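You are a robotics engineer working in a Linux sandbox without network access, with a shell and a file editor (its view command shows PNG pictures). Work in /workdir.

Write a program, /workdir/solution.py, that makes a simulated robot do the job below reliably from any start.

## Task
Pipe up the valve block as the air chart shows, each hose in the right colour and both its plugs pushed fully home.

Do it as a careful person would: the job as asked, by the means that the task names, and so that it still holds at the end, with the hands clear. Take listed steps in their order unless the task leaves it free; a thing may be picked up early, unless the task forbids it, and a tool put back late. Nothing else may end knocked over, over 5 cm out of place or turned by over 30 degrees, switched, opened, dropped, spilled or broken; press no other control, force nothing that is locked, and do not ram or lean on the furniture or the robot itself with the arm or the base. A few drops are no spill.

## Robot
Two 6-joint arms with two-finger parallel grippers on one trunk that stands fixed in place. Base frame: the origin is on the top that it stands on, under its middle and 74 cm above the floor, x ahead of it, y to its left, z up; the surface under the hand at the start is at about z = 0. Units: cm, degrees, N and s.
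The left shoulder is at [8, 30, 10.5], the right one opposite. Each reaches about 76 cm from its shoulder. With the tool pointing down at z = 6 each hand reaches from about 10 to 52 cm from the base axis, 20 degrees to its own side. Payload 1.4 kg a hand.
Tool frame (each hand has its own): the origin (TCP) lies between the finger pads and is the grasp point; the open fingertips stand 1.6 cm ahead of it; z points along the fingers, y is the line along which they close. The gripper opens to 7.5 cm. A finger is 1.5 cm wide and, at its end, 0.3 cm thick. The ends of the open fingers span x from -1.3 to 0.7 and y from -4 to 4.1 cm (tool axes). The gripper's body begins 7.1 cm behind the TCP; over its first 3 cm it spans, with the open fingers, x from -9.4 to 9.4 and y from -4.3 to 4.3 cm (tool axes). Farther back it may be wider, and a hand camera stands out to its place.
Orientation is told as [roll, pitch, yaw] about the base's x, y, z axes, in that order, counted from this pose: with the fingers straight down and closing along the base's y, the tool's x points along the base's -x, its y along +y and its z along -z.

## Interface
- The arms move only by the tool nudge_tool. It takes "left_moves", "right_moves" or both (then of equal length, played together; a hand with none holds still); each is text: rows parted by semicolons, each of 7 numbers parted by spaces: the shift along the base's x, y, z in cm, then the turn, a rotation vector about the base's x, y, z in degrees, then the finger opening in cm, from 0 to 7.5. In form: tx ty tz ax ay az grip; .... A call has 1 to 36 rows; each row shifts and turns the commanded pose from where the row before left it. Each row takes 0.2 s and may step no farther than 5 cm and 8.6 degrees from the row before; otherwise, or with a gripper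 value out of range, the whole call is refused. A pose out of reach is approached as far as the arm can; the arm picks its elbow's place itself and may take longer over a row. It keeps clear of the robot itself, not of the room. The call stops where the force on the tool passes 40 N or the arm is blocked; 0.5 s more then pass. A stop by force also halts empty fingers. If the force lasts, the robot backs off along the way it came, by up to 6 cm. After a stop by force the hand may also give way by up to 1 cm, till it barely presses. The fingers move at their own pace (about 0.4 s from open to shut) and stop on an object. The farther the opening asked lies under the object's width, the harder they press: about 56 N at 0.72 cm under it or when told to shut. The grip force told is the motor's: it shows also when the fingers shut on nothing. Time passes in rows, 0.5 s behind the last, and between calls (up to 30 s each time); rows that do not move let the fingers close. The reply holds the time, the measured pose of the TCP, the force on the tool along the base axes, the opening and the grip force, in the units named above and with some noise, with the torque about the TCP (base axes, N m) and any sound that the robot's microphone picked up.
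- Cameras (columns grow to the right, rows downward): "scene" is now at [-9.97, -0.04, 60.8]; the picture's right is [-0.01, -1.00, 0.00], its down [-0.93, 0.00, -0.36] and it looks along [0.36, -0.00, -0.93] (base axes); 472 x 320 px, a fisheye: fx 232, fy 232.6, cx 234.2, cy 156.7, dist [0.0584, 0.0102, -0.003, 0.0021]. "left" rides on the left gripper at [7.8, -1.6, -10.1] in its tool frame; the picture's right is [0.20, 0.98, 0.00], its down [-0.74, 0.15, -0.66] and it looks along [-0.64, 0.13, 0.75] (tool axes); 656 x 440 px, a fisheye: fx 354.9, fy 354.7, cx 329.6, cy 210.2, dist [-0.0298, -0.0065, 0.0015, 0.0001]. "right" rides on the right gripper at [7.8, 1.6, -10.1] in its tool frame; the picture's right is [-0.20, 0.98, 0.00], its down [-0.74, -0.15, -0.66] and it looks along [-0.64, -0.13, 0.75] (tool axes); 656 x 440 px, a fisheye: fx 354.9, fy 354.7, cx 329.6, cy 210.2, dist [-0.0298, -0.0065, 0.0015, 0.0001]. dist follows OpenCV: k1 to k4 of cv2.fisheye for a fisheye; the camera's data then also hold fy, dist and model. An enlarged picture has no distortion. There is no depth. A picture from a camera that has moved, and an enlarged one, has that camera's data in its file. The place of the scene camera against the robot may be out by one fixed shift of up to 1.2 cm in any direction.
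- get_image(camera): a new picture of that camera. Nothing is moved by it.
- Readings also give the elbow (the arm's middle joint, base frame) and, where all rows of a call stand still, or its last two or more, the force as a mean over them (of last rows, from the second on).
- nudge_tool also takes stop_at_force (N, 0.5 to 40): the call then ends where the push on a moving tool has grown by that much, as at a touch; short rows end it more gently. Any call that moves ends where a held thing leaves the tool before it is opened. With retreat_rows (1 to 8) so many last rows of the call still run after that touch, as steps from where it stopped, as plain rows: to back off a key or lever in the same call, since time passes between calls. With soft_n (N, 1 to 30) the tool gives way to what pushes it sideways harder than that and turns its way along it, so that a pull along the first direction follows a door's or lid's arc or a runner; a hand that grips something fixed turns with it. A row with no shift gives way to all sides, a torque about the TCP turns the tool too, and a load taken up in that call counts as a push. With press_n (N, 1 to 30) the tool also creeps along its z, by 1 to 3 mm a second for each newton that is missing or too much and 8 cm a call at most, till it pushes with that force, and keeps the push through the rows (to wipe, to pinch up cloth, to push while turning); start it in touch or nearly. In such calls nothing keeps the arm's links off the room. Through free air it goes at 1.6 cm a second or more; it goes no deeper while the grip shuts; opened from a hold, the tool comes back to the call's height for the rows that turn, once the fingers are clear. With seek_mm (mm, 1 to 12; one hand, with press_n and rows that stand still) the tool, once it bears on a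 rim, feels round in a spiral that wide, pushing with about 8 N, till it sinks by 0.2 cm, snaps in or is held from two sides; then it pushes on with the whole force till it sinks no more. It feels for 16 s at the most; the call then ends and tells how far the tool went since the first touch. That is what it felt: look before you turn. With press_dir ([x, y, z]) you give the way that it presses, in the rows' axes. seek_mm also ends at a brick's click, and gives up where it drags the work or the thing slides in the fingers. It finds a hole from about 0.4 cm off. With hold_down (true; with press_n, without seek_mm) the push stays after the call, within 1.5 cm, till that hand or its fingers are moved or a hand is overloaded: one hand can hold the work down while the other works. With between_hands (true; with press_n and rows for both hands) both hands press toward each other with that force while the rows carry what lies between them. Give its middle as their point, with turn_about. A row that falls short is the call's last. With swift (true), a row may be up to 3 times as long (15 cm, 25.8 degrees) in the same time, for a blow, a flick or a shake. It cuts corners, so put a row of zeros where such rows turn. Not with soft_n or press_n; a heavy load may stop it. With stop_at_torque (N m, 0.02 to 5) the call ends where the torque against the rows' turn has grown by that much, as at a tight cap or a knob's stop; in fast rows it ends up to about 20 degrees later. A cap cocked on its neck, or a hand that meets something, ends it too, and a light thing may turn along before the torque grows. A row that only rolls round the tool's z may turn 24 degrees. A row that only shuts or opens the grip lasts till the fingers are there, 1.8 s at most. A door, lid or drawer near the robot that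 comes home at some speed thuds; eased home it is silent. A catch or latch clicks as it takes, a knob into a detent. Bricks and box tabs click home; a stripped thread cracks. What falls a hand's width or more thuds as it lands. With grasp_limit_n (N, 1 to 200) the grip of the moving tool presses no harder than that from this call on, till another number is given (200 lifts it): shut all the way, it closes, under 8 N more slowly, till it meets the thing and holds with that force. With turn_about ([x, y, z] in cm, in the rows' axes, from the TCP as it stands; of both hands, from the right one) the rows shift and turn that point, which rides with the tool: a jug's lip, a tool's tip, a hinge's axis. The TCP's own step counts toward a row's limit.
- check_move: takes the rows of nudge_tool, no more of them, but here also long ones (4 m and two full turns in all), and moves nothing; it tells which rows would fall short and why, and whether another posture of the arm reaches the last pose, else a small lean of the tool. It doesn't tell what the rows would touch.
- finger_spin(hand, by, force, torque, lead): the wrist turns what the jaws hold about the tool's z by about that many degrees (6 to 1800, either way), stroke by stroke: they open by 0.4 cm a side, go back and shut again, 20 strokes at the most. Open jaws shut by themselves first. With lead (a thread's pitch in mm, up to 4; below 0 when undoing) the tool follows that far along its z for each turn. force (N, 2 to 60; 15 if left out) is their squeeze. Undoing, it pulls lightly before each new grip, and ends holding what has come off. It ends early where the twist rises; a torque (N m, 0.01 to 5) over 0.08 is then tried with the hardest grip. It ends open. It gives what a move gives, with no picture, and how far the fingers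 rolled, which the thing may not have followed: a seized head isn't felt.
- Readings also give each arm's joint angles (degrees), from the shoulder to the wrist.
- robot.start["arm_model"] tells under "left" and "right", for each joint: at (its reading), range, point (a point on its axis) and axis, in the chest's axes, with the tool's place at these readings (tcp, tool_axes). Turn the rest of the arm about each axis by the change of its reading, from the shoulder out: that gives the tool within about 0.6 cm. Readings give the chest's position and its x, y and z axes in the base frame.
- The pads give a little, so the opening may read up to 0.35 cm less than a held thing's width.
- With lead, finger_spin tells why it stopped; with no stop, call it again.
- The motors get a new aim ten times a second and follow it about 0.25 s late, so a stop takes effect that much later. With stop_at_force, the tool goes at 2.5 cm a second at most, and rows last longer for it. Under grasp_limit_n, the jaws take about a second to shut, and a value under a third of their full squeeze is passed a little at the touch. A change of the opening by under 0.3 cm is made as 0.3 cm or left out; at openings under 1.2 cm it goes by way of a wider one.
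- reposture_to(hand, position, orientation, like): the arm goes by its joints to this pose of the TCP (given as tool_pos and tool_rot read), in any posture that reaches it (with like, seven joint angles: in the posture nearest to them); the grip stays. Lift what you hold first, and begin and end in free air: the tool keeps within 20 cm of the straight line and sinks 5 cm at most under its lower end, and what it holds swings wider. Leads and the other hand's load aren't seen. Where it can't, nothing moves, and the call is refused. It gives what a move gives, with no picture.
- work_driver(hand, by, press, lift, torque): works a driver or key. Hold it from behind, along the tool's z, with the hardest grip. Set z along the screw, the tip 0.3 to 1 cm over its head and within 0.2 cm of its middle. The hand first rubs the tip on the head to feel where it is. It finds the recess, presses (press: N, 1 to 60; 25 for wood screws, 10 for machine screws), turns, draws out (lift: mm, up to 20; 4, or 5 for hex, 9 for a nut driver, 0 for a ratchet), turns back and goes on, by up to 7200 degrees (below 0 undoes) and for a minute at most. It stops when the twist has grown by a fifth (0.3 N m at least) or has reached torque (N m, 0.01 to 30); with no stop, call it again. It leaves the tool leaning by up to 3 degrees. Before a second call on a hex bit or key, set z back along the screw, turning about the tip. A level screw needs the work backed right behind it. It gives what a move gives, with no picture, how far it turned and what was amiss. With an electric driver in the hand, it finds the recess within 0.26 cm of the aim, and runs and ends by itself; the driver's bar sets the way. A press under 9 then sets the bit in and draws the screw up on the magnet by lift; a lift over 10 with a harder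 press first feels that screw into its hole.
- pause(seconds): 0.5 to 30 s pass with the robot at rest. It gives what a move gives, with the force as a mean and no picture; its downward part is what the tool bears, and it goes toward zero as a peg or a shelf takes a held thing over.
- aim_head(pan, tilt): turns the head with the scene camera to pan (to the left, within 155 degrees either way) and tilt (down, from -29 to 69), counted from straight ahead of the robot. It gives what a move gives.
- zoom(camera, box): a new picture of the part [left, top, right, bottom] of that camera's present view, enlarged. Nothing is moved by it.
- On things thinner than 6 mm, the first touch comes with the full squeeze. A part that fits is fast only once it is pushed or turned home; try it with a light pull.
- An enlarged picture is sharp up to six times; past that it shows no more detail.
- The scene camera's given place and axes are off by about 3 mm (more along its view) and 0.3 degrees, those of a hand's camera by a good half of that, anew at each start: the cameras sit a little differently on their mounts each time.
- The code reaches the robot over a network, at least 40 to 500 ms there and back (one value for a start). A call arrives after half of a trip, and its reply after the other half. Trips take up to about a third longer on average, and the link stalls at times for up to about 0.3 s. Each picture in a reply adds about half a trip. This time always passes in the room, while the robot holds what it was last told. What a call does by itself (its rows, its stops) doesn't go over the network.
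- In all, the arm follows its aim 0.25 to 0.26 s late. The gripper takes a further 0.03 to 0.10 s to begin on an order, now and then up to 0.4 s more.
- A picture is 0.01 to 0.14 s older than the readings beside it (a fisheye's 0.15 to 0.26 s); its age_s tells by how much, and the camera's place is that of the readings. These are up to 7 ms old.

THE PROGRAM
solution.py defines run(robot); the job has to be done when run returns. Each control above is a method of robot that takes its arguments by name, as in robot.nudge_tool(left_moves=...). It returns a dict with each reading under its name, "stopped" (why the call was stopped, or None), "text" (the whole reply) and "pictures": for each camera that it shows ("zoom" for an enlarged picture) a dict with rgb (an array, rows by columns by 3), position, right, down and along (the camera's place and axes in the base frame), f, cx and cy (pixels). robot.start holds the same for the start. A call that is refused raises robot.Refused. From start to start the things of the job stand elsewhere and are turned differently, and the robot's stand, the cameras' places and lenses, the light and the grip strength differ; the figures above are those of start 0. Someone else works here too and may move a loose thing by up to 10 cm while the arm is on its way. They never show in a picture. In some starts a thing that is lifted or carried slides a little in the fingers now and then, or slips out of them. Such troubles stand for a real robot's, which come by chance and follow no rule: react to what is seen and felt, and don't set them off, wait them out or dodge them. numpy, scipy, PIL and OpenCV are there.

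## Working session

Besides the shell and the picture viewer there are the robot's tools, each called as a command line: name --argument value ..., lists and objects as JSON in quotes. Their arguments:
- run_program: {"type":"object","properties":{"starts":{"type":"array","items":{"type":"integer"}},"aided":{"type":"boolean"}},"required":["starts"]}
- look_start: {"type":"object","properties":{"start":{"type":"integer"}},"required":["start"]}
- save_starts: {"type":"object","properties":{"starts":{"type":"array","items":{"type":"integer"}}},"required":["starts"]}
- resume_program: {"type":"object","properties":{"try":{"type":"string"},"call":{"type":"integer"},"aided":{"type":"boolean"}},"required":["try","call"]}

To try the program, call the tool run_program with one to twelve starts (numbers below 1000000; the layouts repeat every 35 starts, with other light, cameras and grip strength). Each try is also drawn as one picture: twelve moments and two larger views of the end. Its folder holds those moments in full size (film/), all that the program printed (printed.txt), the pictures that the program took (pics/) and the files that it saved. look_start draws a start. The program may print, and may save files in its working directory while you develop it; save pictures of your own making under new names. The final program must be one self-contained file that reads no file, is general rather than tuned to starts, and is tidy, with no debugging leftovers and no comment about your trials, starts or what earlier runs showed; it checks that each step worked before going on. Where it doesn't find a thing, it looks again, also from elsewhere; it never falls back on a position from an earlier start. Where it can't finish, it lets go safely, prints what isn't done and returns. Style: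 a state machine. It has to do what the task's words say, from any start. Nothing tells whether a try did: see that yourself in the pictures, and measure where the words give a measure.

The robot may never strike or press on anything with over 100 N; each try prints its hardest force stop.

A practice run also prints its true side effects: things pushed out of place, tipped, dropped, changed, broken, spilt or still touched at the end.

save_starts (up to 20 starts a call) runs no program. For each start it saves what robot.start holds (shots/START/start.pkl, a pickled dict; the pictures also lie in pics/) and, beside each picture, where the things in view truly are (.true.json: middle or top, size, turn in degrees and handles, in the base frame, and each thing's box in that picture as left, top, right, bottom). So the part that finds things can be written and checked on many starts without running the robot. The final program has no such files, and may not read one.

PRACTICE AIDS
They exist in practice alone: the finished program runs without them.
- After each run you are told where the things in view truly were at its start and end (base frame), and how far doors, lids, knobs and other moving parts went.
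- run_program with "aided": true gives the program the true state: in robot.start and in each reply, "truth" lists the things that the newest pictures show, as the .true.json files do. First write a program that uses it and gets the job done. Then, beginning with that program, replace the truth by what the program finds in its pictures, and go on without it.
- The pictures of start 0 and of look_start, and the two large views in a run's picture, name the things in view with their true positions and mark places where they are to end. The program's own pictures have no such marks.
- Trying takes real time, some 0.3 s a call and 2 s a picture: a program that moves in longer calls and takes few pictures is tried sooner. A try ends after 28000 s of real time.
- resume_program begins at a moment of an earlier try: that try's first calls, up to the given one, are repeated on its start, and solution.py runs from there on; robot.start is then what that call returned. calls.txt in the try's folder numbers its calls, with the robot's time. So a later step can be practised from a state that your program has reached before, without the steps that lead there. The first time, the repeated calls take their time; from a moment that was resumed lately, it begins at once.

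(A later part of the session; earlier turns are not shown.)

```bash
cd /workdir; ls dev dev/src runs | head -100; wc -l dev/src/*.py; cat dev/src/p0_head.py dev/src/p1_geom.py
```

```text
dev:
a1.py
a2.py
a3.py
a4.py
base.py
cam.py
e1.py
e2.py
e3.py
e4.py
e5.py
e6.py
e7.py
e8.py
e9.py
lib.py
mont.py
rec.py
src
t1.py
t10.py
t11.py
t12.py
t13.py
t14.py
t15.py
t16.py
t17.py
t18.py
t19.py
t2.py
t20.py
t3.py
t4.py
t5.py
t6.py
t7.py
t8.py
t9.py
t_ik.py

dev/src:
p0_head.py
p1_geom.py
p2_jig.py
p3_plug.py
p4_table.py
p5_plan.py
p6_rig.py

runs:
002_start1
003_start0
004_start0
005_start0
006_start0
007_start0
007_start2
007_start3
007_start4
008_start10
008_start3
009_start0
009_start1
009_start10
009_start12
009_start14
009_start2
009_start3
009_start5
009_start6
009_start7
009_start8
009_start9
010_start0
010_start1
010_start2
010_start6
011_start0
011_start2
011_start6
012_start0
   46 dev/src/p0_head.py
  262 dev/src/p1_geom.py
  235 dev/src/p2_jig.py
  162 dev/src/p3_plug.py
  196 dev/src/p4_table.py
  256 dev/src/p5_plan.py
  117 dev/src/p6_rig.py
 1274 total
"""Pipe up the valve block as the air chart shows.

The head camera finds the fittings, reads the chart and maps the hoses. Each plug is then
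taken by its body, lined up with its fitting in the hand camera, pushed home and tugged.
Lengths are in cm, angles in degrees, forces in N.
"""
import itertools
from dataclasses import dataclass, field

import cv2
import numpy as np
from scipy import ndimage
from scipy.optimize import least_squares, linear_sum_assignment
from scipy.spatial.transform import Rotation

AHEAD, LEFT, UP = np.eye(3)

# The robot.
SIDES = {"left": 1, "right": -1}
ARM_BASE = {"left": np.array([6.0, 30.0, 0.0]), "right": np.array([6.0, -30.0, 0.0])}
TOOL_DOWN = np.diag([-1.0, 1.0, -1.0])
JOINT_LIMITS = np.array([[-148, 173], [-88, 118], [2, 175], [-88, 88], [2, 178], [-118, 118]])
SHOULDER, UPPER_ARM, FOREARM, ELBOW_CRANK, WRIST_LINK = (2.0, 10.5), 26.4, 25.2, 13.75, 7.36
WRIST = np.array([-4.4, 0.0, -16.63])
JOINT_STIFFNESS = np.array([400.0, 400.0, 400.0, 13.0, 13.0, 13.0])
LEAN = 38.0
TRAVEL_Z = 19.0

# The jig, in its own frame: origin in the mouth of the middle fitting, x into the block.
PORT_Y = np.array([25.0, 18.0, 8.0, 4.0, 0.0, -4.0, -8.0, -18.0, -23.0, -33.5])
VALVE_PORTS = [2, 3, 4, 5, 6]
OTHER_PORTS = [0, 1, 7, 8, 9]
PORT_Z = 4.5
FACE_X = 0.835
BORE_R, RING_R = 0.41, 0.75
CHART_FOOT = np.array([19.75, 0.0, 7.0])
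CHART_TILT = 17.9
CHART_ROWS = (20.95, 16.5, 12.0, 7.5, 3.05)

# The plug, measured back from its tip.
PLUG_LENGTH, BODY_FRONT, BODY_REAR, COLLAR_FRONT = 4.5, 1.6, 4.05, 4.2
STEM_R, BODY_R, COLLAR_R, HOSE_R = 0.3, 0.7, 0.63, 0.25
COLOURS = ("blue", "orange", "white")
HOSE_LENGTH = {"blue": 34.2, "orange": 34.2, "white": 45.5}
HOME_DEPTH = 1.58


# ---------------------------------------------------------------- geometry

def unit(v):
    v = np.asarray(v, float)
    return v / np.maximum(np.linalg.norm(v, axis=-1, keepdims=True), 1e-12)


def heading(angle):
    a = np.radians(angle)
    return np.stack([np.cos(a), np.sin(a), np.zeros_like(a)], axis=-1)


def bearing(v):
    return np.degrees(np.arctan2(v[..., 1], v[..., 0]))


def wrap(angle):
    return (angle + 180.0) % 360.0 - 180.0


def spin(vector):
    return Rotation.from_rotvec(vector, degrees=True).as_matrix()


def spin_of(matrix):
    return Rotation.from_matrix(matrix).as_rotvec(degrees=True)


def turn_onto(a, b):
    """The smallest rotation vector that turns direction a onto direction b."""
    axis = np.cross(a, b)
    return unit(axis) * np.degrees(np.arctan2(np.linalg.norm(axis), a @ b))


@dataclass
class Pose:
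    pos: np.ndarray
    rot: np.ndarray

    def __matmul__(self, other):
        return Pose(self.place(other.pos), self.rot @ other.rot)

    def inverse(self):
        return Pose(-self.rot.T @ self.pos, self.rot.T)

    def place(self, points):
        return np.asarray(points) @ self.rot.T + self.pos

    def local(self, points):
        return (np.asarray(points) - self.pos) @ self.rot

    def shifted(self, shift):
        return Pose(self.pos + shift, self.rot)

    def turned(self, vector, about):
        turn = spin(vector)
        return Pose(about + turn @ (self.pos - about), turn @ self.rot)

    def toward(self, other, share):
        turn = spin(share * spin_of(other.rot @ self.rot.T))
        return Pose(self.pos + share * (other.pos - self.pos), turn @ self.rot)


def tool_axes(yaw, lean=LEAN, roll=0.0):
    """Fingers down and leaning toward `yaw`, then rolled about that heading."""
    return spin(UP * yaw) @ spin(AHEAD * roll) @ spin(-LEFT * lean) @ TOOL_DOWN


def tool_angles(rot):
    """The yaw, lean and roll that tool_axes takes."""
    yaw, roll, pitch = Rotation.from_matrix(rot @ TOOL_DOWN).as_euler("ZXY", degrees=True)
    return np.array([yaw, -pitch, roll])


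def arm_joints(side, pose):
    """The joint angles that give a tool pose, or None if it is out of reach."""
    wrist = pose.place(WRIST)
    azimuth = bearing(wrist - ARM_BASE[side])
    out, across = heading(azimuth), heading(azimuth + 90.0)
    fingers = pose.rot[:, 2]
    last = unit(fingers - (fingers @ across) * across)
    knuckle = wrist - WRIST_LINK * last - ARM_BASE[side]
    reach, height = knuckle @ out - SHOULDER[0], knuckle[2] - SHOULDER[1]
    span = np.hypot(reach, height)
    if not 8.0 < span < UPPER_ARM + FOREARM - 0.5:
        return None
    shoulder = np.degrees(np.arctan2(reach, height)
                          - np.arccos((UPPER_ARM**2 + span**2 - FOREARM**2) / (2 * UPPER_ARM * span)))
    elbow = ELBOW_CRANK + np.degrees(np.arccos((span**2 - UPPER_ARM**2 - FOREARM**2) / (2 * UPPER_ARM * FOREARM)))
    pitch = wrap(np.degrees(np.arctan2(last @ out, last[2])) - shoulder - elbow)
    swing = 90.0 + SIDES[side] * np.degrees(np.arcsin(fingers @ across))
    roll = SIDES[side] * turn_onto(np.cross(across, last), pose.rot[:, 0]) @ -fingers
    return np.array([-SIDES[side] * azimuth, shoulder, elbow, pitch, swing, roll])


def arm_pose(side, joints):
    """The tool pose that joint angles give."""
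    turn, shoulder, elbow, pitch, swing, roll = joints
    out, across = heading(-SIDES[side] * turn), heading(90.0 - SIDES[side] * turn)

    def link(angle):
        return np.sin(np.radians(angle)) * out + np.cos(np.radians(angle)) * UP

    last = link(shoulder + elbow + pitch)
    wrist = (ARM_BASE[side] + SHOULDER[0] * out + SHOULDER[1] * UP + UPPER_ARM * link(shoulder)
             + FOREARM * link(shoulder + elbow - ELBOW_CRANK) + WRIST_LINK * last)
    fingers = np.sin(np.radians(swing)) * last - SIDES[side] * np.cos(np.radians(swing)) * across
    back = spin(-SIDES[side] * roll * fingers) @ np.cross(across, last)
    rot = np.column_stack([back, np.cross(fingers, back), fingers])
    return Pose(wrist - rot @ WRIST, rot)


def joint_margin(side, pose):
    joints = arm_joints(side, pose)
    if joints is None:
        return -90.0
    return min((joints - JOINT_LIMITS[:, 0]).min(), (JOINT_LIMITS[:, 1] - joints).min())


def strained(side, pose, point, force):
    """The pose to ask for so that the soft joints hold `pose` while `point` pushes with `force`."""
    joints, carried = arm_joints(side, pose), pose.local(point)
    levers = np.array([arm_pose(side, joints + step).place(carried) - point for step in np.eye(6) * 0.01])
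    torques = levers @ force / 100.0 / np.radians(0.01)
    return arm_pose(side, joints + np.degrees(torques / JOINT_STIFFNESS))


def straight(start, goal):
    """Poses along a straight line, without the start."""
    turn = np.linalg.norm(spin_of(goal.rot @ start.rot.T))
    count = int(max(np.linalg.norm(goal.pos - start.pos) / 2.5, turn / 7.0)) + 1
    return [start.toward(goal, share) for share in np.linspace(0, 1, count + 1)[1:]]


def swung(side, start, goal):
    """Poses that the hand passes when all joints turn evenly, without the start."""
    first, last = arm_joints(side, start), arm_joints(side, goal)
    if first is None or last is None:
        return straight(start, goal)
    count = int(np.abs(last - first).max() / 5.0) + 1
    return [arm_pose(side, joints) for joints in np.linspace(first, last, count + 1)[1:]]


# ---------------------------------------------------------------- pictures

class Picture:
    """A white-balanced picture with its lens and the pose of its camera."""

    def __init__(self, data, gains=None):
        rgb = np.asarray(data["rgb"], np.float32)
        self.gains = self.grey_gains(rgb) if gains is None else gains
        self.rgb = rgb * self.gains
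        u, _, v = np.linalg.svd(np.array([data["right"], data["down"], data["along"]]).T)
        self.pose = Pose(np.array(data["position"], float), u @ v)
        self.focal = np.array([data["f"], data.get("fy", data["f"])], float)
        self.centre = np.array([data["cx"], data["cy"]], float)
        self.dist = data["dist"] if data.get("model") == "fisheye" else None
        self.size = np.array(rgb.shape[1::-1])

    @staticmethod
    def grey_gains(rgb):
        pixels = cv2.blur(rgb, (5, 5))[::4, ::4].reshape(-1, 3) + 1.0
        level = pixels.mean(axis=1)
        pixels = pixels[(level > np.percentile(level, 45)) & (level < 245)]
        tint = np.median(pixels / pixels.mean(axis=1, keepdims=True), axis=0)
        return (1.0 / tint).astype(np.float32)

    def bent(self, angle):
        square = angle * angle
        k = self.dist
        return 1 + square * (k[0] + square * (k[1] + square * (k[2] + square * k[3])))

    def pixels(self, points, pose=None):
        q = (pose or self.pose).local(points)
        if self.dist is None:
            scale = 1.0 / np.maximum(q[..., 2], 1e-3)
        else:
            radius = np.maximum(np.hypot(q[..., 0], q[..., 1]), 1e-9)
            angle = np.arctan2(radius, q[..., 2])
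            scale = angle * self.bent(angle) / radius
        return q[..., :2] * scale[..., None] * self.focal + self.centre

    def rays(self, pixels):
        xy = (np.asarray(pixels, float) - self.centre) / self.focal
        depth = np.ones(xy.shape[:-1])
        if self.dist is not None:
            radius = np.maximum(np.linalg.norm(xy, axis=-1), 1e-9)
            angle = radius
            for _ in range(8):
                angle = radius / self.bent(angle)
            depth = radius / np.tan(angle)
        return unit(np.concatenate([xy, depth[..., None]], axis=-1)) @ self.pose.rot.T

    def inside(self, pixels, border=0.0):
        return ((pixels >= border) & (pixels <= self.size - 1 - border)).all(axis=-1)

    def colours(self, points, pose=None):
        return lookup(self.rgb, self.pixels(points, pose))


def lookup(image, pixels):
    """Bilinear samples of an image at an array of (column, row) places."""
    flat = np.clip(pixels.reshape(-1, 2), -1e4, 1e4).astype(np.float32)
    padded = np.resize(flat, (len(flat) // 1024 + 1, 1024, 2))
    values = cv2.remap(image, padded, None, cv2.INTER_LINEAR, borderMode=cv2.BORDER_REPLICATE)
    channels = image.shape[2:]
    return values.reshape((-1,) + channels)[:len(flat)].reshape(pixels.shape[:-1] + channels)


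def sheet(centre, right, down, half_width, half_height, step):
    """A grid of points on a plane, laid out like a picture."""
    columns = np.arange(-round(half_width / step), round(half_width / step) + 1) * step
    rows = np.arange(-round(half_height / step), round(half_height / step) + 1) * step
    return centre + columns[None, :, None] * right + rows[:, None, None] * down


def ramp(values, low, high):
    return np.clip((values - low) / (high - low), 0.0, 1.0)


def blur(image, sigma):
    return cv2.GaussianBlur(image, (0, 0), sigma)


def brightness(rgb):
    return rgb.mean(axis=-1)


def ring_blue(rgb):
    red, green, blue = np.moveaxis(rgb, -1, 0)
    return ramp((blue - np.maximum(red, green)) / (blue + 12), 0.1, 0.35)


def brass(rgb):
    red, green, blue = np.moveaxis(rgb, -1, 0)
    return (ramp((np.minimum(red, green) - blue) / (red + 12), 0.1, 0.3)
            * ramp((red - green) / (red + 12), 0.5, 0.35))


def hose_blue(rgb):
    red, green, blue = np.moveaxis(rgb, -1, 0)
    return ramp((blue - red) / (blue + 12), 0.25, 0.55) * ramp((green - red) / (blue + 12), 0.1, 0.22)


def hose_orange(rgb):
    red, green, _ = np.moveaxis(rgb, -1, 0)
    return ramp((red - green) / (red + 12), 0.25, 0.45)


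def peak_offset(before, peak, after):
    bend = np.minimum(before - 2 * peak + after, -1e-9)
    return np.clip(0.5 * (before - after) / bend, -0.5, 0.5)


def best_match(scores):
    """The top of a score map as (column, row), finer than a pixel, and its height."""
    inner = scores[1:-1, 1:-1]
    row, column = np.add(np.unravel_index(inner.argmax(), inner.shape), 1)
    return np.array([column + peak_offset(*scores[row, column - 1:column + 2]),
                     row + peak_offset(*scores[row - 1:row + 2, column])]), scores[row, column]
```

```bash
cd /workdir; cat dev/src/p2_jig.py
```

```text
# ---------------------------------------------------------------- the jig

FACE_STEP = 0.04
FACE_SPANS = [(15.0, 27.5), (-10.2, 10.2), (-25.5, -15.5), (-36.0, -31.0)]
CHART_DOWN = -np.array([np.sin(np.radians(CHART_TILT)), 0.0, np.cos(np.radians(CHART_TILT))])


def port_point(port):
    return LEFT * PORT_Y[port]


def mosaic(pictures, points):
    """Colours at points, each from the picture that has it farthest from its edge."""
    colours = np.zeros(points.shape, np.float32)
    best = np.zeros(points.shape[:-1])
    for picture in pictures:
        pixels = picture.pixels(points)
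        depth = np.minimum(pixels, picture.size - 1 - pixels).min(axis=-1)
        better = depth > best
        colours[better], best[better] = lookup(picture.rgb, pixels[better]), depth[better]
    return colours


def find_jig_roughly(pictures):
    """The jig's pose from its row of blue rings on brass nuts, or None."""
    step = 0.15
    points = sheet(np.array([39.0, 0.0, PORT_Z]), LEFT, AHEAD, 62.0, 12.0, step)
    rgb = blur(mosaic(pictures, points), 0.7)
    rings = blur(ring_blue(rgb) * (1 - hose_blue(rgb)), 2.5)
    nuts = np.roll(blur(brass(rgb), 2.5), -round(1.3 / step), axis=0)
    fittings = np.sqrt(np.minimum(rings, 0.4) * np.minimum(nuts, 0.3))
    best = (0.0, None)
    for yaw, scale in itertools.product(np.arange(-12, 12.1, 0.5), (0.98, 1.0, 1.02)):
        offsets = np.rint(PORT_Y[:, None] * heading(yaw + 90.0)[:2] * scale / step).astype(int)
        score = sum(np.roll(fittings, -offset, axis=(0, 1)) for offset in offsets) / len(PORT_Y)
        if score.max() > best[0]:
            best = (score.max(), Pose(points.reshape(-1, 3)[score.argmax()], spin(UP * yaw)))
    return best[1] if best[0] > 0.1 else None


def bore_scores(rgb, step):
    """How much each place of a square-on picture looks like the mouth of a free fitting."""
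    radius = np.linalg.norm(sheet(np.zeros(3), AHEAD, LEFT, 0.64, 0.64, step), axis=-1)
    mask = (radius < 0.64).astype(np.float32)
    ring = ramp(radius, BORE_R - 0.04, BORE_R + 0.04).astype(np.float32)
    blueness = blur(rgb[..., 2] - 0.5 * (rgb[..., 0] + rgb[..., 1]), 0.8)
    scores = cv2.matchTemplate(blueness, ring, cv2.TM_CCOEFF_NORMED, mask=mask)
    blue_share = cv2.matchTemplate(ring_blue(blur(rgb, 0.8)), ring * mask, cv2.TM_CCORR)
    return np.nan_to_num(scores, posinf=0, neginf=0) * ramp(blue_share / (ring * mask).sum(), 0.1, 0.4)


def find_bore(picture, camera, port, reach):
    """Where a fitting's mouth shows on its own plane for a camera pose in the jig's frame."""
    points = sheet(port_point(port), -LEFT, -UP, reach + 0.64, reach + 0.64, FACE_STEP)
    scores = bore_scores(picture.colours(points, camera), FACE_STEP)
    place, score = best_match(scores)
    shift = (place - (np.array(scores.shape[::-1]) - 1) / 2) * FACE_STEP
    return port_point(port) - shift[0] * LEFT - shift[1] * UP, score


def refine_jig(pictures, jig):
    """The jig's pose in the head camera's frame from the mouths of all fittings, or None."""
    for reach in (0.9, 0.3):
        seen = []
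        for port in range(len(PORT_Y)):
            place = jig.place(port_point(port))
            picture = min(pictures, key=lambda p: np.abs(p.pixels(place) - p.size / 2).max())
            point, score = find_bore(picture, jig.inverse() @ picture.pose, port, reach)
            if score > 0.45:
                seen.append((port, picture, picture.pixels(jig.place(point))))
        if len(seen) < 7:
            return None

        def pose(v):
            return Pose(v[:3], spin(UP * v[3]))

        def misfit(v):
            return np.concatenate([picture.pixels(pose(v).place(port_point(port))) - pixel
                                   for port, picture, pixel in seen])

        fit = least_squares(misfit, np.append(jig.pos, bearing(jig.rot[:, 0])), loss="soft_l1")
        jig = pose(fit.x)
    return jig if np.median(np.abs(fit.fun)) < 1.0 else None


@dataclass
class Landmark:
    """A patch of lettering on an upright plane of the jig, as the head camera saw it."""
    centre: np.ndarray
    down: np.ndarray
    step: float
    patch: np.ndarray

    def scores(self, picture, camera, reach):
        half_height, half_width = (np.array(self.patch.shape) // 2 + round(reach / self.step)) * self.step
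        if not picture.inside(picture.pixels(self.centre, camera), 8):
            return None
        view = picture.colours(sheet(self.centre, -LEFT, self.down, half_width, half_height, self.step), camera)
        return cv2.matchTemplate(blur(brightness(view), 1.0), self.patch, cv2.TM_CCOEFF_NORMED)

    def find(self, picture, camera, reach):
        scores = self.scores(picture, camera, reach)
        if scores is None:
            return self.centre, 0.0
        place, score = best_match(scores)
        shift = (place - (np.array(scores.shape[::-1]) - 1) / 2) * self.step
        return self.centre - shift[0] * LEFT + shift[1] * self.down, score


def pick_landmarks(pictures, jig, points, down, step, half, spacing):
    """Patches of a plane whose pattern pins them down both ways."""
    grey = blur(brightness(mosaic(pictures, jig.place(points))), 0.6)
    contrast = np.sqrt(np.maximum(cv2.cornerMinEigenVal(np.log(grey + 10), 2 * half - 3), 0))
    free = np.zeros(grey.shape, np.uint8)
    free[half:-half, half:-half] = contrast[half:-half, half:-half] > 0.45 * contrast.max()
    marks = []
    while free.any():
        row, column = np.unravel_index((contrast * free).argmax(), grey.shape)
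        patch = grey[row - half:row + half + 1, column - half:column + half + 1]
        marks.append(Landmark(points[row, column], down, step, patch))
        cv2.circle(free, (int(column), int(row)), round(spacing / step), 0, -1)
    return marks


def face_landmarks(pictures, jig):
    marks = []
    for low, high in FACE_SPANS:
        points = sheet(np.array([FACE_X, (low + high) / 2, 2.55]), -LEFT, -UP, (high - low) / 2, 1.45, FACE_STEP)
        marks += pick_landmarks(pictures, jig, points, -UP, FACE_STEP, 17, 0.9)
    return marks


def chart_landmarks(picture, jig):
    points = sheet(CHART_FOOT - 7.5 * CHART_DOWN, -LEFT, CHART_DOWN, 20.5, 7.3, 0.1)
    return pick_landmarks([picture], jig, points, CHART_DOWN, 0.1, 17, 3.0)


def locate_camera(picture, guess, face_marks, chart_marks):
    """A hand camera's true pose in the jig's frame, or None if too little of the jig shows."""
    near = [mark for mark in face_marks if abs(mark.centre[1] - guess.pos[1]) < 19.0]
    ports = [port for port in range(len(PORT_Y)) if abs(PORT_Y[port] - guess.pos[1]) < 19.0]
    votes = [mark.scores(picture, guess, 2.6) for mark in near if abs(mark.centre[1] - guess.pos[1]) < 12.0]
    votes = [ramp(ndimage.maximum_filter(vote, 13), 0.55, 0.9) for vote in votes if vote is not None]
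    if not votes:
        return None
    place, _ = best_match(blur(sum(votes), 3.0))
    shift = (place - (votes[0].shape[0] - 1) / 2) * FACE_STEP
    camera = guess.shifted(shift[0] * LEFT + shift[1] * UP)
    pivot = guess.place([0.0, 0.0, 14.0])

    def pose(v):
        return guess.turned(v[3:], pivot).shifted(v[:3])

    values = np.append(camera.pos - guess.pos, np.zeros(3))
    for face_reach, chart_reach in ((0.7, None), (0.5, 2.0), (0.2, 0.6)):
        found = [(mark.centre, *mark.find(picture, camera, face_reach), 0.75) for mark in near]
        found += [(port_point(port), *find_bore(picture, camera, port, face_reach), 0.55) for port in ports]
        on_face = sum(score > needed for _, _, score, needed in found)
        if chart_reach:
            found += [(mark.centre, *mark.find(picture, camera, chart_reach), 0.75) for mark in chart_marks]
        if on_face < 3:
            return None
        points, seen = np.array([(point, seen) for point, seen, score, needed in found if score > needed]).swapaxes(0, 1)
        pixels = picture.pixels(seen, camera)

        def misfit(v):
            return np.concatenate([(picture.pixels(points, pose(v)) - pixels).ravel(), v[:3] / 4.0, v[3:] / 12.0])

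        for scale in (3.0, 0.7):
            values = least_squares(misfit, values, loss="cauchy", f_scale=scale).x
        camera = pose(values)
    good = np.linalg.norm(picture.pixels(points, camera) - pixels, axis=1) < 1.2
    locate_camera.debug = (points, pixels, good, on_face)  # DEV
    if good[:on_face].sum() < 4 or np.ptp(points[:on_face][good[:on_face], 1]) < 3.5:
        return None
    return camera



# ---------------------------------------------------------------- the chart

@dataclass
class Line:
    """One line of the chart: a hose colour and the two fittings that it joins."""
    colour: str
    ports: tuple


def last_word(cell):
    """The last word in a cell of the chart, with a margin of a fifth of its height."""
    ink = cell < 0.5 * (np.median(cell) + cell.min())
    columns, rows = np.flatnonzero(ink.any(axis=0)), np.flatnonzero(ink.any(axis=1))
    if len(rows) < 10 or len(columns) < 10:
        return None
    first = columns[np.diff(columns).argmax() + 1]
    word = cell[rows[0]:rows[-1] + 1, first:columns[-1] + 1]
    return np.pad(word, len(word) // 5, constant_values=np.median(cell))


def label_likeness(word, label):
    """How well a word, at whatever size, matches the middle of a fitting's label."""
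    best = 0.0
    for height in np.arange(1.2, 2.1, 0.05):
        scale = height / FACE_STEP / len(word)
        scaled = blur(cv2.resize(word, None, fx=scale, fy=scale, interpolation=cv2.INTER_AREA), 1.0)
        top, left = (np.array(label.shape) - scaled.shape) // 2 - 6
        if min(top, left) > 0:
            best = max(best, cv2.matchTemplate(label[top:-top, left:-left], scaled, cv2.TM_CCOEFF_NORMED).max())
    return best


def read_chart(chart, faces, jig):
    """The chart's lines, by matching its words to the fittings' labels; None if unreadable."""
    labels = [blur(brightness(mosaic(faces, jig.place(
        sheet(np.array([FACE_X, y, 2.05]), -LEFT, -UP, 3.2, 1.4, FACE_STEP)))), 0.6) for y in PORT_Y]

    def cut(y, height, half_width, half_height):
        centre = CHART_FOOT + y * LEFT - height * CHART_DOWN
        return chart.colours(jig.place(sheet(centre, -LEFT, CHART_DOWN, half_width, half_height, 0.05)))

    ends = []
    for ports, y, half_width in ((VALVE_PORTS, 13.15, 6.1), (OTHER_PORTS, -12.8, 6.5)):
        words = [last_word(brightness(cut(y, height, half_width, 1.35))) for height in CHART_ROWS]
        if any(word is None for word in words):
            return None
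        likeness = np.array([[label_likeness(word, labels[port]) for port in ports] for word in words])
        rows, picks = linear_sum_assignment(-likeness)
        read_chart.debug = getattr(read_chart, "debug", []) + [likeness]  # DEV
        if likeness[rows, picks].min() < 0.55:
            return None
        ends.append([ports[pick] for pick in picks])
    bars = [cut(0.4, height - 0.45, 5.0, 0.25) for height in CHART_ROWS]
    colours = [COLOURS[np.argmax([hose_blue(bar).mean(), hose_orange(bar).mean(), 0.4])] for bar in bars]
    return [Line(colour, tuple(sorted(ports))) for colour, *ports in zip(colours, *ends)]
```

```bash
cd /workdir; cat dev/src/p3_plug.py
```

```text
# ---------------------------------------------------------------- plugs, close up

@dataclass(eq=False)
class Plug:
    colour: str
    middle: np.ndarray
    axis: np.ndarray
    score: float = 0.0
    port: int = None

    def at(self, back):
        """The point of its axis that lies so far behind the tip."""
        return self.middle + (PLUG_LENGTH / 2 - back) * self.axis

    def moved(self, pose):
        return Plug(self.colour, pose.place(self.middle), pose.rot @ self.axis, self.score)


BODY_EDGE, COLLAR_EDGE, STEM_EDGE = range(3)


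def rim(back, radius, angles, outward, kind):
    return [(back, radius, angle, outward, kind) for angle in angles]


def flanks(backs, radius, kind):
    return [(back, radius, angle, 0, kind) for back in backs for angle in (-87, 87)]


COLLAR_OUTLINE = (rim(COLLAR_FRONT, COLLAR_R, range(-80, 81, 10), 1, COLLAR_EDGE)
                  + rim(PLUG_LENGTH, COLLAR_R, range(95, 266, 10), -1, COLLAR_EDGE))
LOOSE_OUTLINE = np.array(COLLAR_OUTLINE + flanks(np.linspace(1.8, 3.7, 10), BODY_R, BODY_EDGE)
                         + rim(BODY_FRONT, BODY_R, range(-80, 81, 10), 1, BODY_EDGE)
                         + rim(0.12, STEM_R, range(-75, 76, 30), 1, STEM_EDGE)
                         + flanks((0.3, 0.6), STEM_R, STEM_EDGE))
NOSE_OUTLINE = np.array(rim(BODY_FRONT, BODY_R, range(-33, 34, 3), 1, BODY_EDGE)
                        + rim(0.12, STEM_R, range(-40, 41, 8), 1, STEM_EDGE))


class PlugFinder:
    """Fits the outline of a plug, seen from behind and above, to the edges in a picture."""

    def __init__(self, picture, colour, outline):
        self.picture, self.colour, self.outline = picture, colour, outline
        self.random = np.random.default_rng(0)

    def layers(self, sigma):
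        rgb = blur(self.picture.rgb, sigma)
        light = np.log(brightness(rgb) + 12)
        tint = (rgb[..., 2] - rgb[..., 0]) / (np.median(brightness(rgb)) * 0.4 + brightness(rgb) + 8)
        collar = {"blue": tint, "orange": -tint, "white": 0.7 * light}[self.colour]
        return np.dstack([-light, 0.7 * collar, light]).astype(np.float32)

    def edges(self, middles, axes):
        """Points of the outline for many poses, and the outward normals there."""
        back, radius, angle, outward, _ = self.outline.T[..., None]
        eye = self.picture.pose.pos
        middles, axes = middles[:, None], axes[:, None]
        side = unit(np.cross(axes, eye - middles))
        radial = np.cos(np.radians(angle)) * np.cross(side, axes) + np.sin(np.radians(angle)) * side
        points = middles + (PLUG_LENGTH / 2 - back) * axes + radius * radial
        tangent = np.where(outward == 0, axes, np.cross(axes, radial))
        normals = unit(np.cross(tangent, points - eye))
        return points, normals * np.sign((normals * radial).sum(axis=-1, keepdims=True))

    def contrasts(self, layers, inner, outer):
        kind = self.outline[:, 4].astype(int)
        step = (lookup(layers, inner) - lookup(layers, outer))[..., np.arange(len(kind)), kind]
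        step = np.where(kind == STEM_EDGE, 0.7 * np.abs(step), step)
        return step / (np.abs(step) + 0.2)

    def straddle(self, middles, axes, gap):
        points, normals = self.edges(middles, axes)
        return self.picture.pixels(points - gap * normals), self.picture.pixels(points + gap * normals)

    def search(self, guess, reach, turns):
        """The best pose on a grid of shifts across the view and turns about the vertical."""
        eye, gap = self.picture.pose, 0.12
        depth = eye.local(guess.middle)[2]
        scale = self.picture.focal[0] / depth
        layers = self.layers(0.05 * scale)
        shifts = sheet(np.zeros(3), AHEAD, LEFT, reach, reach, 0.1).reshape(-1, 3)
        shifts = shifts[np.linalg.norm(shifts, axis=1) <= reach]
        offsets = shifts[:, None, :2] * scale
        best = Plug(self.colour, guess.middle, guess.axis, -1.0)
        for turn in turns:
            axis = spin(UP * turn) @ guess.axis
            inner, outer = self.straddle(guess.middle[None], axis[None], gap)
            scores = self.contrasts(layers, inner + offsets, outer + offsets).mean(axis=1)
            if scores.max() > best.score:
                best = Plug(self.colour, guess.middle + eye.rot @ shifts[scores.argmax()], axis, scores.max())
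        return best

    def refine(self, plug, depth_spread, turn_spread):
        """Climbs to the best fit in all five freedoms, with ever finer edges."""
        ray = unit(plug.middle - self.picture.pose.pos)
        side = unit(np.cross(plug.axis, ray))
        frame = np.array([side, np.cross(ray, side), ray])
        scale = self.picture.focal[0] / np.linalg.norm(plug.middle - self.picture.pose.pos)

        def poses(v):
            axes = unit(plug.axis + v[:, 3:4] * side + v[:, 4:5] * np.cross(side, plug.axis))
            return plug.at(3.5) + v[:, :3] @ frame + (3.5 - PLUG_LENGTH / 2) * axes, axes

        mean = np.zeros(5)
        spread = np.diag([0.1, 0.1, depth_spread, np.radians(turn_spread), np.radians(turn_spread)]) ** 2
        for gap in (0.1, 0.06, 0.035, 0.025):
            layers = self.layers(max(0.4 * gap * scale, 1.0))
            for _ in range(4):
                trials = self.random.multivariate_normal(mean, spread, 160)
                scores = self.contrasts(layers, *self.straddle(*poses(trials), gap)).mean(axis=1)
                elite = trials[np.argsort(-scores)[:20]]
                spread = 0.4 * spread + 0.6 * (elite - mean).T @ (elite - mean) / len(elite)
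                mean = elite.mean(axis=0)
        middles, axes = poses(mean[None])
        score = self.contrasts(self.layers(0.02 * scale), *self.straddle(middles, axes, 0.05)).mean()
        return Plug(self.colour, middles[0], axes[0], float(score))


def sight_loose_plug(picture, guess, reach):
    finder = PlugFinder(picture, guess.colour, LOOSE_OUTLINE)
    return finder.refine(finder.search(guess, reach, range(-18, 19, 6)), 0.7, 6.0)


def sight_held_plug(picture, guess, hinge, spread):
    """The jaws leave a plug free to slide and to pitch about `hinge`: its collar shows where it
    is, and the edges of its nose how it is pitched."""
    collar = PlugFinder(picture, guess.colour, np.array(COLLAR_OUTLINE))
    plug = collar.refine(collar.search(guess, 1.1, [0]), 0.5, 0.0)
    pitches = np.arange(-16.0, 16.01, 0.1)
    level = unit(guess.axis - (guess.axis @ hinge) * hinge)
    axes = spin(pitches[:, None] * hinge) @ level
    pivot = (COLLAR_FRONT + PLUG_LENGTH) / 2
    middles = plug.at(pivot) + (pivot - PLUG_LENGTH / 2) * axes
    points, _ = PlugFinder(picture, guess.colour, NOSE_OUTLINE).edges(middles, axes)
    strip = np.log(lookup(blur(picture.rgb, 1.0), picture.pixels(points)) + 15)
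    slope = np.gradient(ndimage.gaussian_filter(strip, (1.5, 0.8, 0)), axis=0)
    edge = np.linalg.norm(slope - ndimage.median_filter(slope, (25, 1, 1)), axis=-1)
    evidence = (edge / (edge + 0.02)).mean(axis=1)
    best = np.argmax(evidence - 0.02 * (pitches / spread) ** 2)
    sight_held_plug.debug = (pitches, evidence, best)  # DEV
    plug = collar.refine(Plug(guess.colour, middles[best], axes[best]), 0.15, 0.0)
    return Plug(guess.colour, plug.middle, axes[best], plug.score)


def plug_in_port(jig, port, colour, depth):
    return Plug(colour, jig.place(port_point(port) + (depth - PLUG_LENGTH / 2) * AHEAD), jig.rot[:, 0], 1.0, port)


def seated_depth(pictures, jig, port, colour):
    """How deep a plug sits in a fitting, from where its collar shows; None if there is none."""
    home = plug_in_port(jig, port, colour, HOME_DEPTH)
    picture = min(pictures, key=lambda p: np.abs(p.pixels(home.middle) - p.size / 2).max())
    finder = PlugFinder(picture, colour, np.array(COLLAR_OUTLINE))
    shifts = sheet(-0.6 * AHEAD, LEFT, AHEAD, 0.3, 1.0, 0.03).reshape(-1, 3)
    middles = home.middle + shifts @ jig.rot.T
    edges = finder.straddle(middles, np.broadcast_to(home.axis, middles.shape), 0.12)
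    scores = finder.contrasts(finder.layers(0.6), *edges).mean(axis=1)
    seated_depth.debug = scores.max()  # DEV
    return HOME_DEPTH + shifts[scores.argmax(), 0] if scores.max() > 0.41 else None
```

```bash
cd /workdir; cat dev/src/p4_table.py
```

```text
# ---------------------------------------------------------------- hoses on the table

MAP_STEP, MAP_Z = 0.1, 0.6
DARK = len(COLOURS)
TRACE_STEP = 0.6
SAG_LENGTH = 13.0


def disc(radius):
    return cv2.getStructuringElement(cv2.MORPH_ELLIPSE, (2 * round(radius / MAP_STEP) + 1,) * 2)


class TableMap:
    """Pictures laid flat on the table, as one layer for each hose colour and one for dark bodies."""

    def __init__(self, pictures, centre, half_x, half_y):
        self.eye = pictures[0].pose.pos
        self.points = sheet(np.array([*centre[:2], MAP_Z]), LEFT, AHEAD, half_y, half_x, MAP_STEP)
        rgb = blur(mosaic(pictures, self.points), 0.8)
        grey = brightness(rgb)
        light = grey / (cv2.medianBlur(np.clip(grey, 0, 255).astype(np.uint8), 61) + 1.0)
        plain = ramp(np.ptp(rgb, axis=-1) / (rgb.max(axis=-1) + 12), 0.35, 0.15)
        blue = ramp((rgb[..., 2] - rgb[..., 0]) / (rgb[..., 2] + 12), 0.2, 0.45)
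        ridge = cv2.morphologyEx(np.log(grey + 10), cv2.MORPH_TOPHAT, disc(0.7))
        self.totes = cv2.morphologyEx((blur(blue, 1.5) > 0.3).astype(np.uint8), cv2.MORPH_OPEN, disc(1.5))
        self.layers = np.dstack([blue, hose_orange(rgb), ramp(ridge, 0.08, 0.25) * ramp(light, 1.06, 1.22) * plain,
                                 ramp(light, 0.8, 0.55) * plain]).astype(np.float32)
        self.layers[cv2.dilate(self.totes | (grey < 1), disc(0.4)) > 0] = 0.0

    def at(self, points, layers=None):
        return lookup(self.layers if layers is None else layers, (points - self.points[0, 0])[..., 1::-1] / MAP_STEP)

    def flat(self, points):
        """Where points above the table show in the map."""
        return self.eye + (points - self.eye) * (self.eye[2] - MAP_Z) / (self.eye[2] - points[..., 2:])

    def raised(self, points, heights):
        return self.eye + (points - self.eye) * (self.eye[2] - heights[:, None]) / (self.eye[2] - MAP_Z)

    def offset_of(self, near, reach):
        """How far things in a smaller map seem moved against this one, and how well they agree."""
        half_x, half_y = np.array(near.layers.shape[:2]) // 2 * MAP_STEP + reach
        around = self.at(sheet(near.points.mean(axis=(0, 1)), LEFT, AHEAD, half_y, half_x, MAP_STEP))
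        weights = np.array([1, 1, 1, 0.6], np.float32)
        scores = cv2.matchTemplate(blur(around * weights, 3.5) + 0.004, blur(near.layers * weights, 3.5), cv2.TM_CCORR_NORMED)
        place, score = best_match(scores)
        shift = reach - place * MAP_STEP
        return shift[0] * LEFT + shift[1] * AHEAD, score


def find_loose_plugs(table, jig):
    """All that looks like a plug: a dark body with a collar and a hose of one colour behind it."""
    places = table.points[::2, ::2][blur(table.layers[..., DARK], 3.0)[::2, ::2] > 0.35]
    places = places[(jig.local(places)[:, 0] < 1.0) | (np.abs(jig.local(places)[:, 1] + 2.0) > 40.0)]
    places = places[np.min([np.linalg.norm(places - base, axis=1) for base in ARM_BASE.values()], axis=0) > 6.0]
    axes = heading(np.arange(0.0, 360.0, 7.5))

    def sample(axis, backs, sides):
        offsets = (2.8 - np.array(backs))[:, None, None] * axis + np.array(sides)[:, None] * np.cross(UP, axis)
        return table.at(places[:, None, None] + offsets)

    scores = []
    for axis in axes:
        body = sample(axis, (1.8, 2.3, 2.8, 3.3, 3.8), (-0.45, 0, 0.45))
        body = (body[..., DARK] + 0.4 * body[..., :DARK].max(axis=-1)).mean(axis=(1, 2))
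        beside = sample(axis, (1.0, 2.0, 2.8, 3.6), (-1.25, 1.25))[..., DARK].mean(axis=(1, 2))
        collar = sample(axis, (4.35,), (-0.4, 0, 0.4))[..., :DARK].mean(axis=(1, 2))
        hose = sample(axis, (5.0, 5.6, 6.2, 6.8), (-0.15, 0.15))[..., :DARK].max(axis=2).mean(axis=1)
        scores.append((body * (1 - 0.6 * beside))[:, None] * np.sqrt(collar * hose))
    scores, plugs = np.array(scores), []
    while scores.size and scores.max() > 0.3:
        turn, place, colour = np.unravel_index(scores.argmax(), scores.shape)
        middle = places[place] + (2.8 - PLUG_LENGTH / 2) * axes[turn]
        plugs.append(Plug(COLOURS[colour], np.append(middle[:2], BODY_R), axes[turn], scores.max()))
        distance = np.linalg.norm(places - places[place], axis=1)
        scores[np.ix_(axes @ axes[turn] > 0.7, distance < 1.3, [colour])] = 0.0
        scores[:, distance < 2.6] *= 1.0 - 0.5 * plugs[-1].score
    return plugs


class Trace:
    """A beam search along all ways that a hose may take from one of its plugs."""

    def __init__(self, table, plug):
        self.table, self.plug = table, plug
        own = table.layers[..., COLOURS.index(plug.colour)]
        self.own = blur(own, 1.0) / 0.9
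        self.evidence = np.clip(np.maximum(self.own, 0.45 * table.layers.max(axis=-1)), 0, 1)
        self.stages = []
        points, angles = table.flat(plug.at(PLUG_LENGTH))[None], np.array([bearing(-plug.axis)])
        costs, turns = np.zeros(1), np.arange(-24.0, 24.1, 6.0)
        for _ in range(round((HOSE_LENGTH[plug.colour] + 9.0) / TRACE_STEP)):
            parents = np.repeat(np.arange(len(costs)), len(turns))
            angles = (angles[:, None] + turns).ravel()
            steps = TRACE_STEP * heading(angles)
            points = points[parents] + steps
            seen = (table.at(points, self.evidence) + table.at(points - steps / 2, self.evidence)) / 2
            costs = (costs[:, None] + (turns / 17.0) ** 2).ravel() + 1.5 * (1 - seen)
            order = np.argsort(costs)
            cells = np.rint(np.column_stack([points[order, :2] / 0.25, angles[order] / 6.0])) @ [1e7, 1e4, 1.0]
            keep = order[np.sort(np.unique(cells, return_index=True)[1])[:900]]
            points, angles, costs = points[keep], angles[keep], costs[keep]
            self.stages.append((points, angles, costs, parents[keep]))

    def path(self, stage, index):
        points = []
        for stage_points, _, _, parents in self.stages[stage::-1]:
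            points.append(stage_points[index])
            index = parents[index]
        return np.array(points[::-1])

    def lifted(self, path, other):
        """The path in space: a hose sags from a fitting down to the table."""
        along = TRACE_STEP * np.arange(1, len(path) + 1)
        heights = np.full(len(path), MAP_Z)
        for plug, distance in ((self.plug, along), (other, along[::-1])):
            if plug is not None and plug.port is not None:
                heights = np.maximum(heights, PORT_Z * np.cos(np.pi / 2 * np.minimum(distance / (SAG_LENGTH + 3.0), 1)))
        return self.table.raised(path, heights)

    def to(self, other):
        """The cost and the path of the best way to another plug."""
        end, angle = self.table.flat(other.at(PLUG_LENGTH)), bearing(other.axis)
        length = HOSE_LENGTH[other.colour] + 1.5 * sum(plug.port is not None for plug in (self.plug, other))
        totals = [costs + np.minimum(np.linalg.norm(points - end, axis=1) / 0.5, 20.0) ** 2 + (wrap(angles - angle) / 20.0) ** 2
                  + (((stage + 1) * TRACE_STEP - length) / 1.5) ** 2
                  for stage, (points, angles, costs, _) in enumerate(self.stages)]
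        stage = int(np.argmin([total.min() for total in totals]))
        return totals[stage].min(), self.lifted(self.path(stage, totals[stage].argmin()), other)

    def open_ended(self):
        """The hose as far as it can be seen."""
        path = self.path(round(HOSE_LENGTH[self.plug.colour] / TRACE_STEP), 0)
        gain = np.cumsum(np.minimum(self.table.at(path, self.own), 1.0) - 0.5)
        path = self.lifted(path[:max(gain.argmax(), 4) + 1], None)
        axis = heading(bearing(path[-1] - path[-4]))
        return Hose([self.plug, Plug(self.plug.colour, path[-1] + axis * PLUG_LENGTH / 2, axis)], path, sure=False)


@dataclass
class Hose:
    """A hose from its first plug to its second. A plug that is hidden has no score."""
    plugs: list
    path: np.ndarray
    doubt: float = 0.0
    sure: bool = True

    def loose(self):
        return [plug for plug in self.plugs if plug.port is None]

    def path_from(self, plug):
        return self.path if plug is self.plugs[0] else self.path[::-1]

    def same_as(self, other):
        return all(plug.score and min(np.linalg.norm(plug.middle - twin.middle) for twin in other.plugs) < 2.5
                   for plug in self.plugs)


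def groupings(items, count):
    """All ways to pick up to `count` pairs or single ones from a list."""
    if not items or not count:
        return [[]]
    first, rest = items[0], items[1:]
    ways = groupings(rest, count)
    for second in rest + [None]:
        ways += [[(first, second)] + way for way in groupings([item for item in rest if item != second], count - 1)]
    return ways


def find_hoses(table, plugs, count, earlier):
    """Joins the plugs of one colour into `count` hoses. A hose that has not moved keeps the
    credit it had in the `earlier` look. Returns the hoses and all that were considered."""
    traces = [Trace(table, plug) for plug in plugs]
    hoses, costs = {}, {}
    for i, trace in enumerate(traces):
        hoses[i, None] = trace.open_ended()
        costs[i, None] = 70.0 - len(hoses[i, None].path) * TRACE_STEP / 2
        for j in range(i + 1, len(plugs)):
            costs[i, j], path = trace.to(plugs[j])
            hoses[i, j] = Hose([plugs[i], plugs[j]], path)

    def cost(way):
        used = {index for pair in way for index in pair}
        unused = sum(200.0 if plug.port is not None else 25.0 * plug.score for i, plug in enumerate(plugs) if i not in used)
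        doubts = [old.doubt for pair in way for old in earlier if old.same_as(hoses[pair])]
        return sum(costs[pair] for pair in way) + 66.0 * (count - len(way)) + unused + min(doubts + [10.0])

    ways = sorted(((cost(way), way) for way in groupings(list(range(len(plugs))), count)), key=lambda item: item[0])
    lowest, best = ways[0]
    for pair, hose in hoses.items():
        hose.doubt = min(total for total, way in ways if pair in way) - lowest
        hose.sure &= min(total for total, way in ways if pair not in way) - lowest > 5.0
    find_hoses.debug = [(round(float(total), 1), way) for total, way in ways[:3]], costs  # DEV
    return [hoses[pair] for pair in best], list(hoses.values())
```

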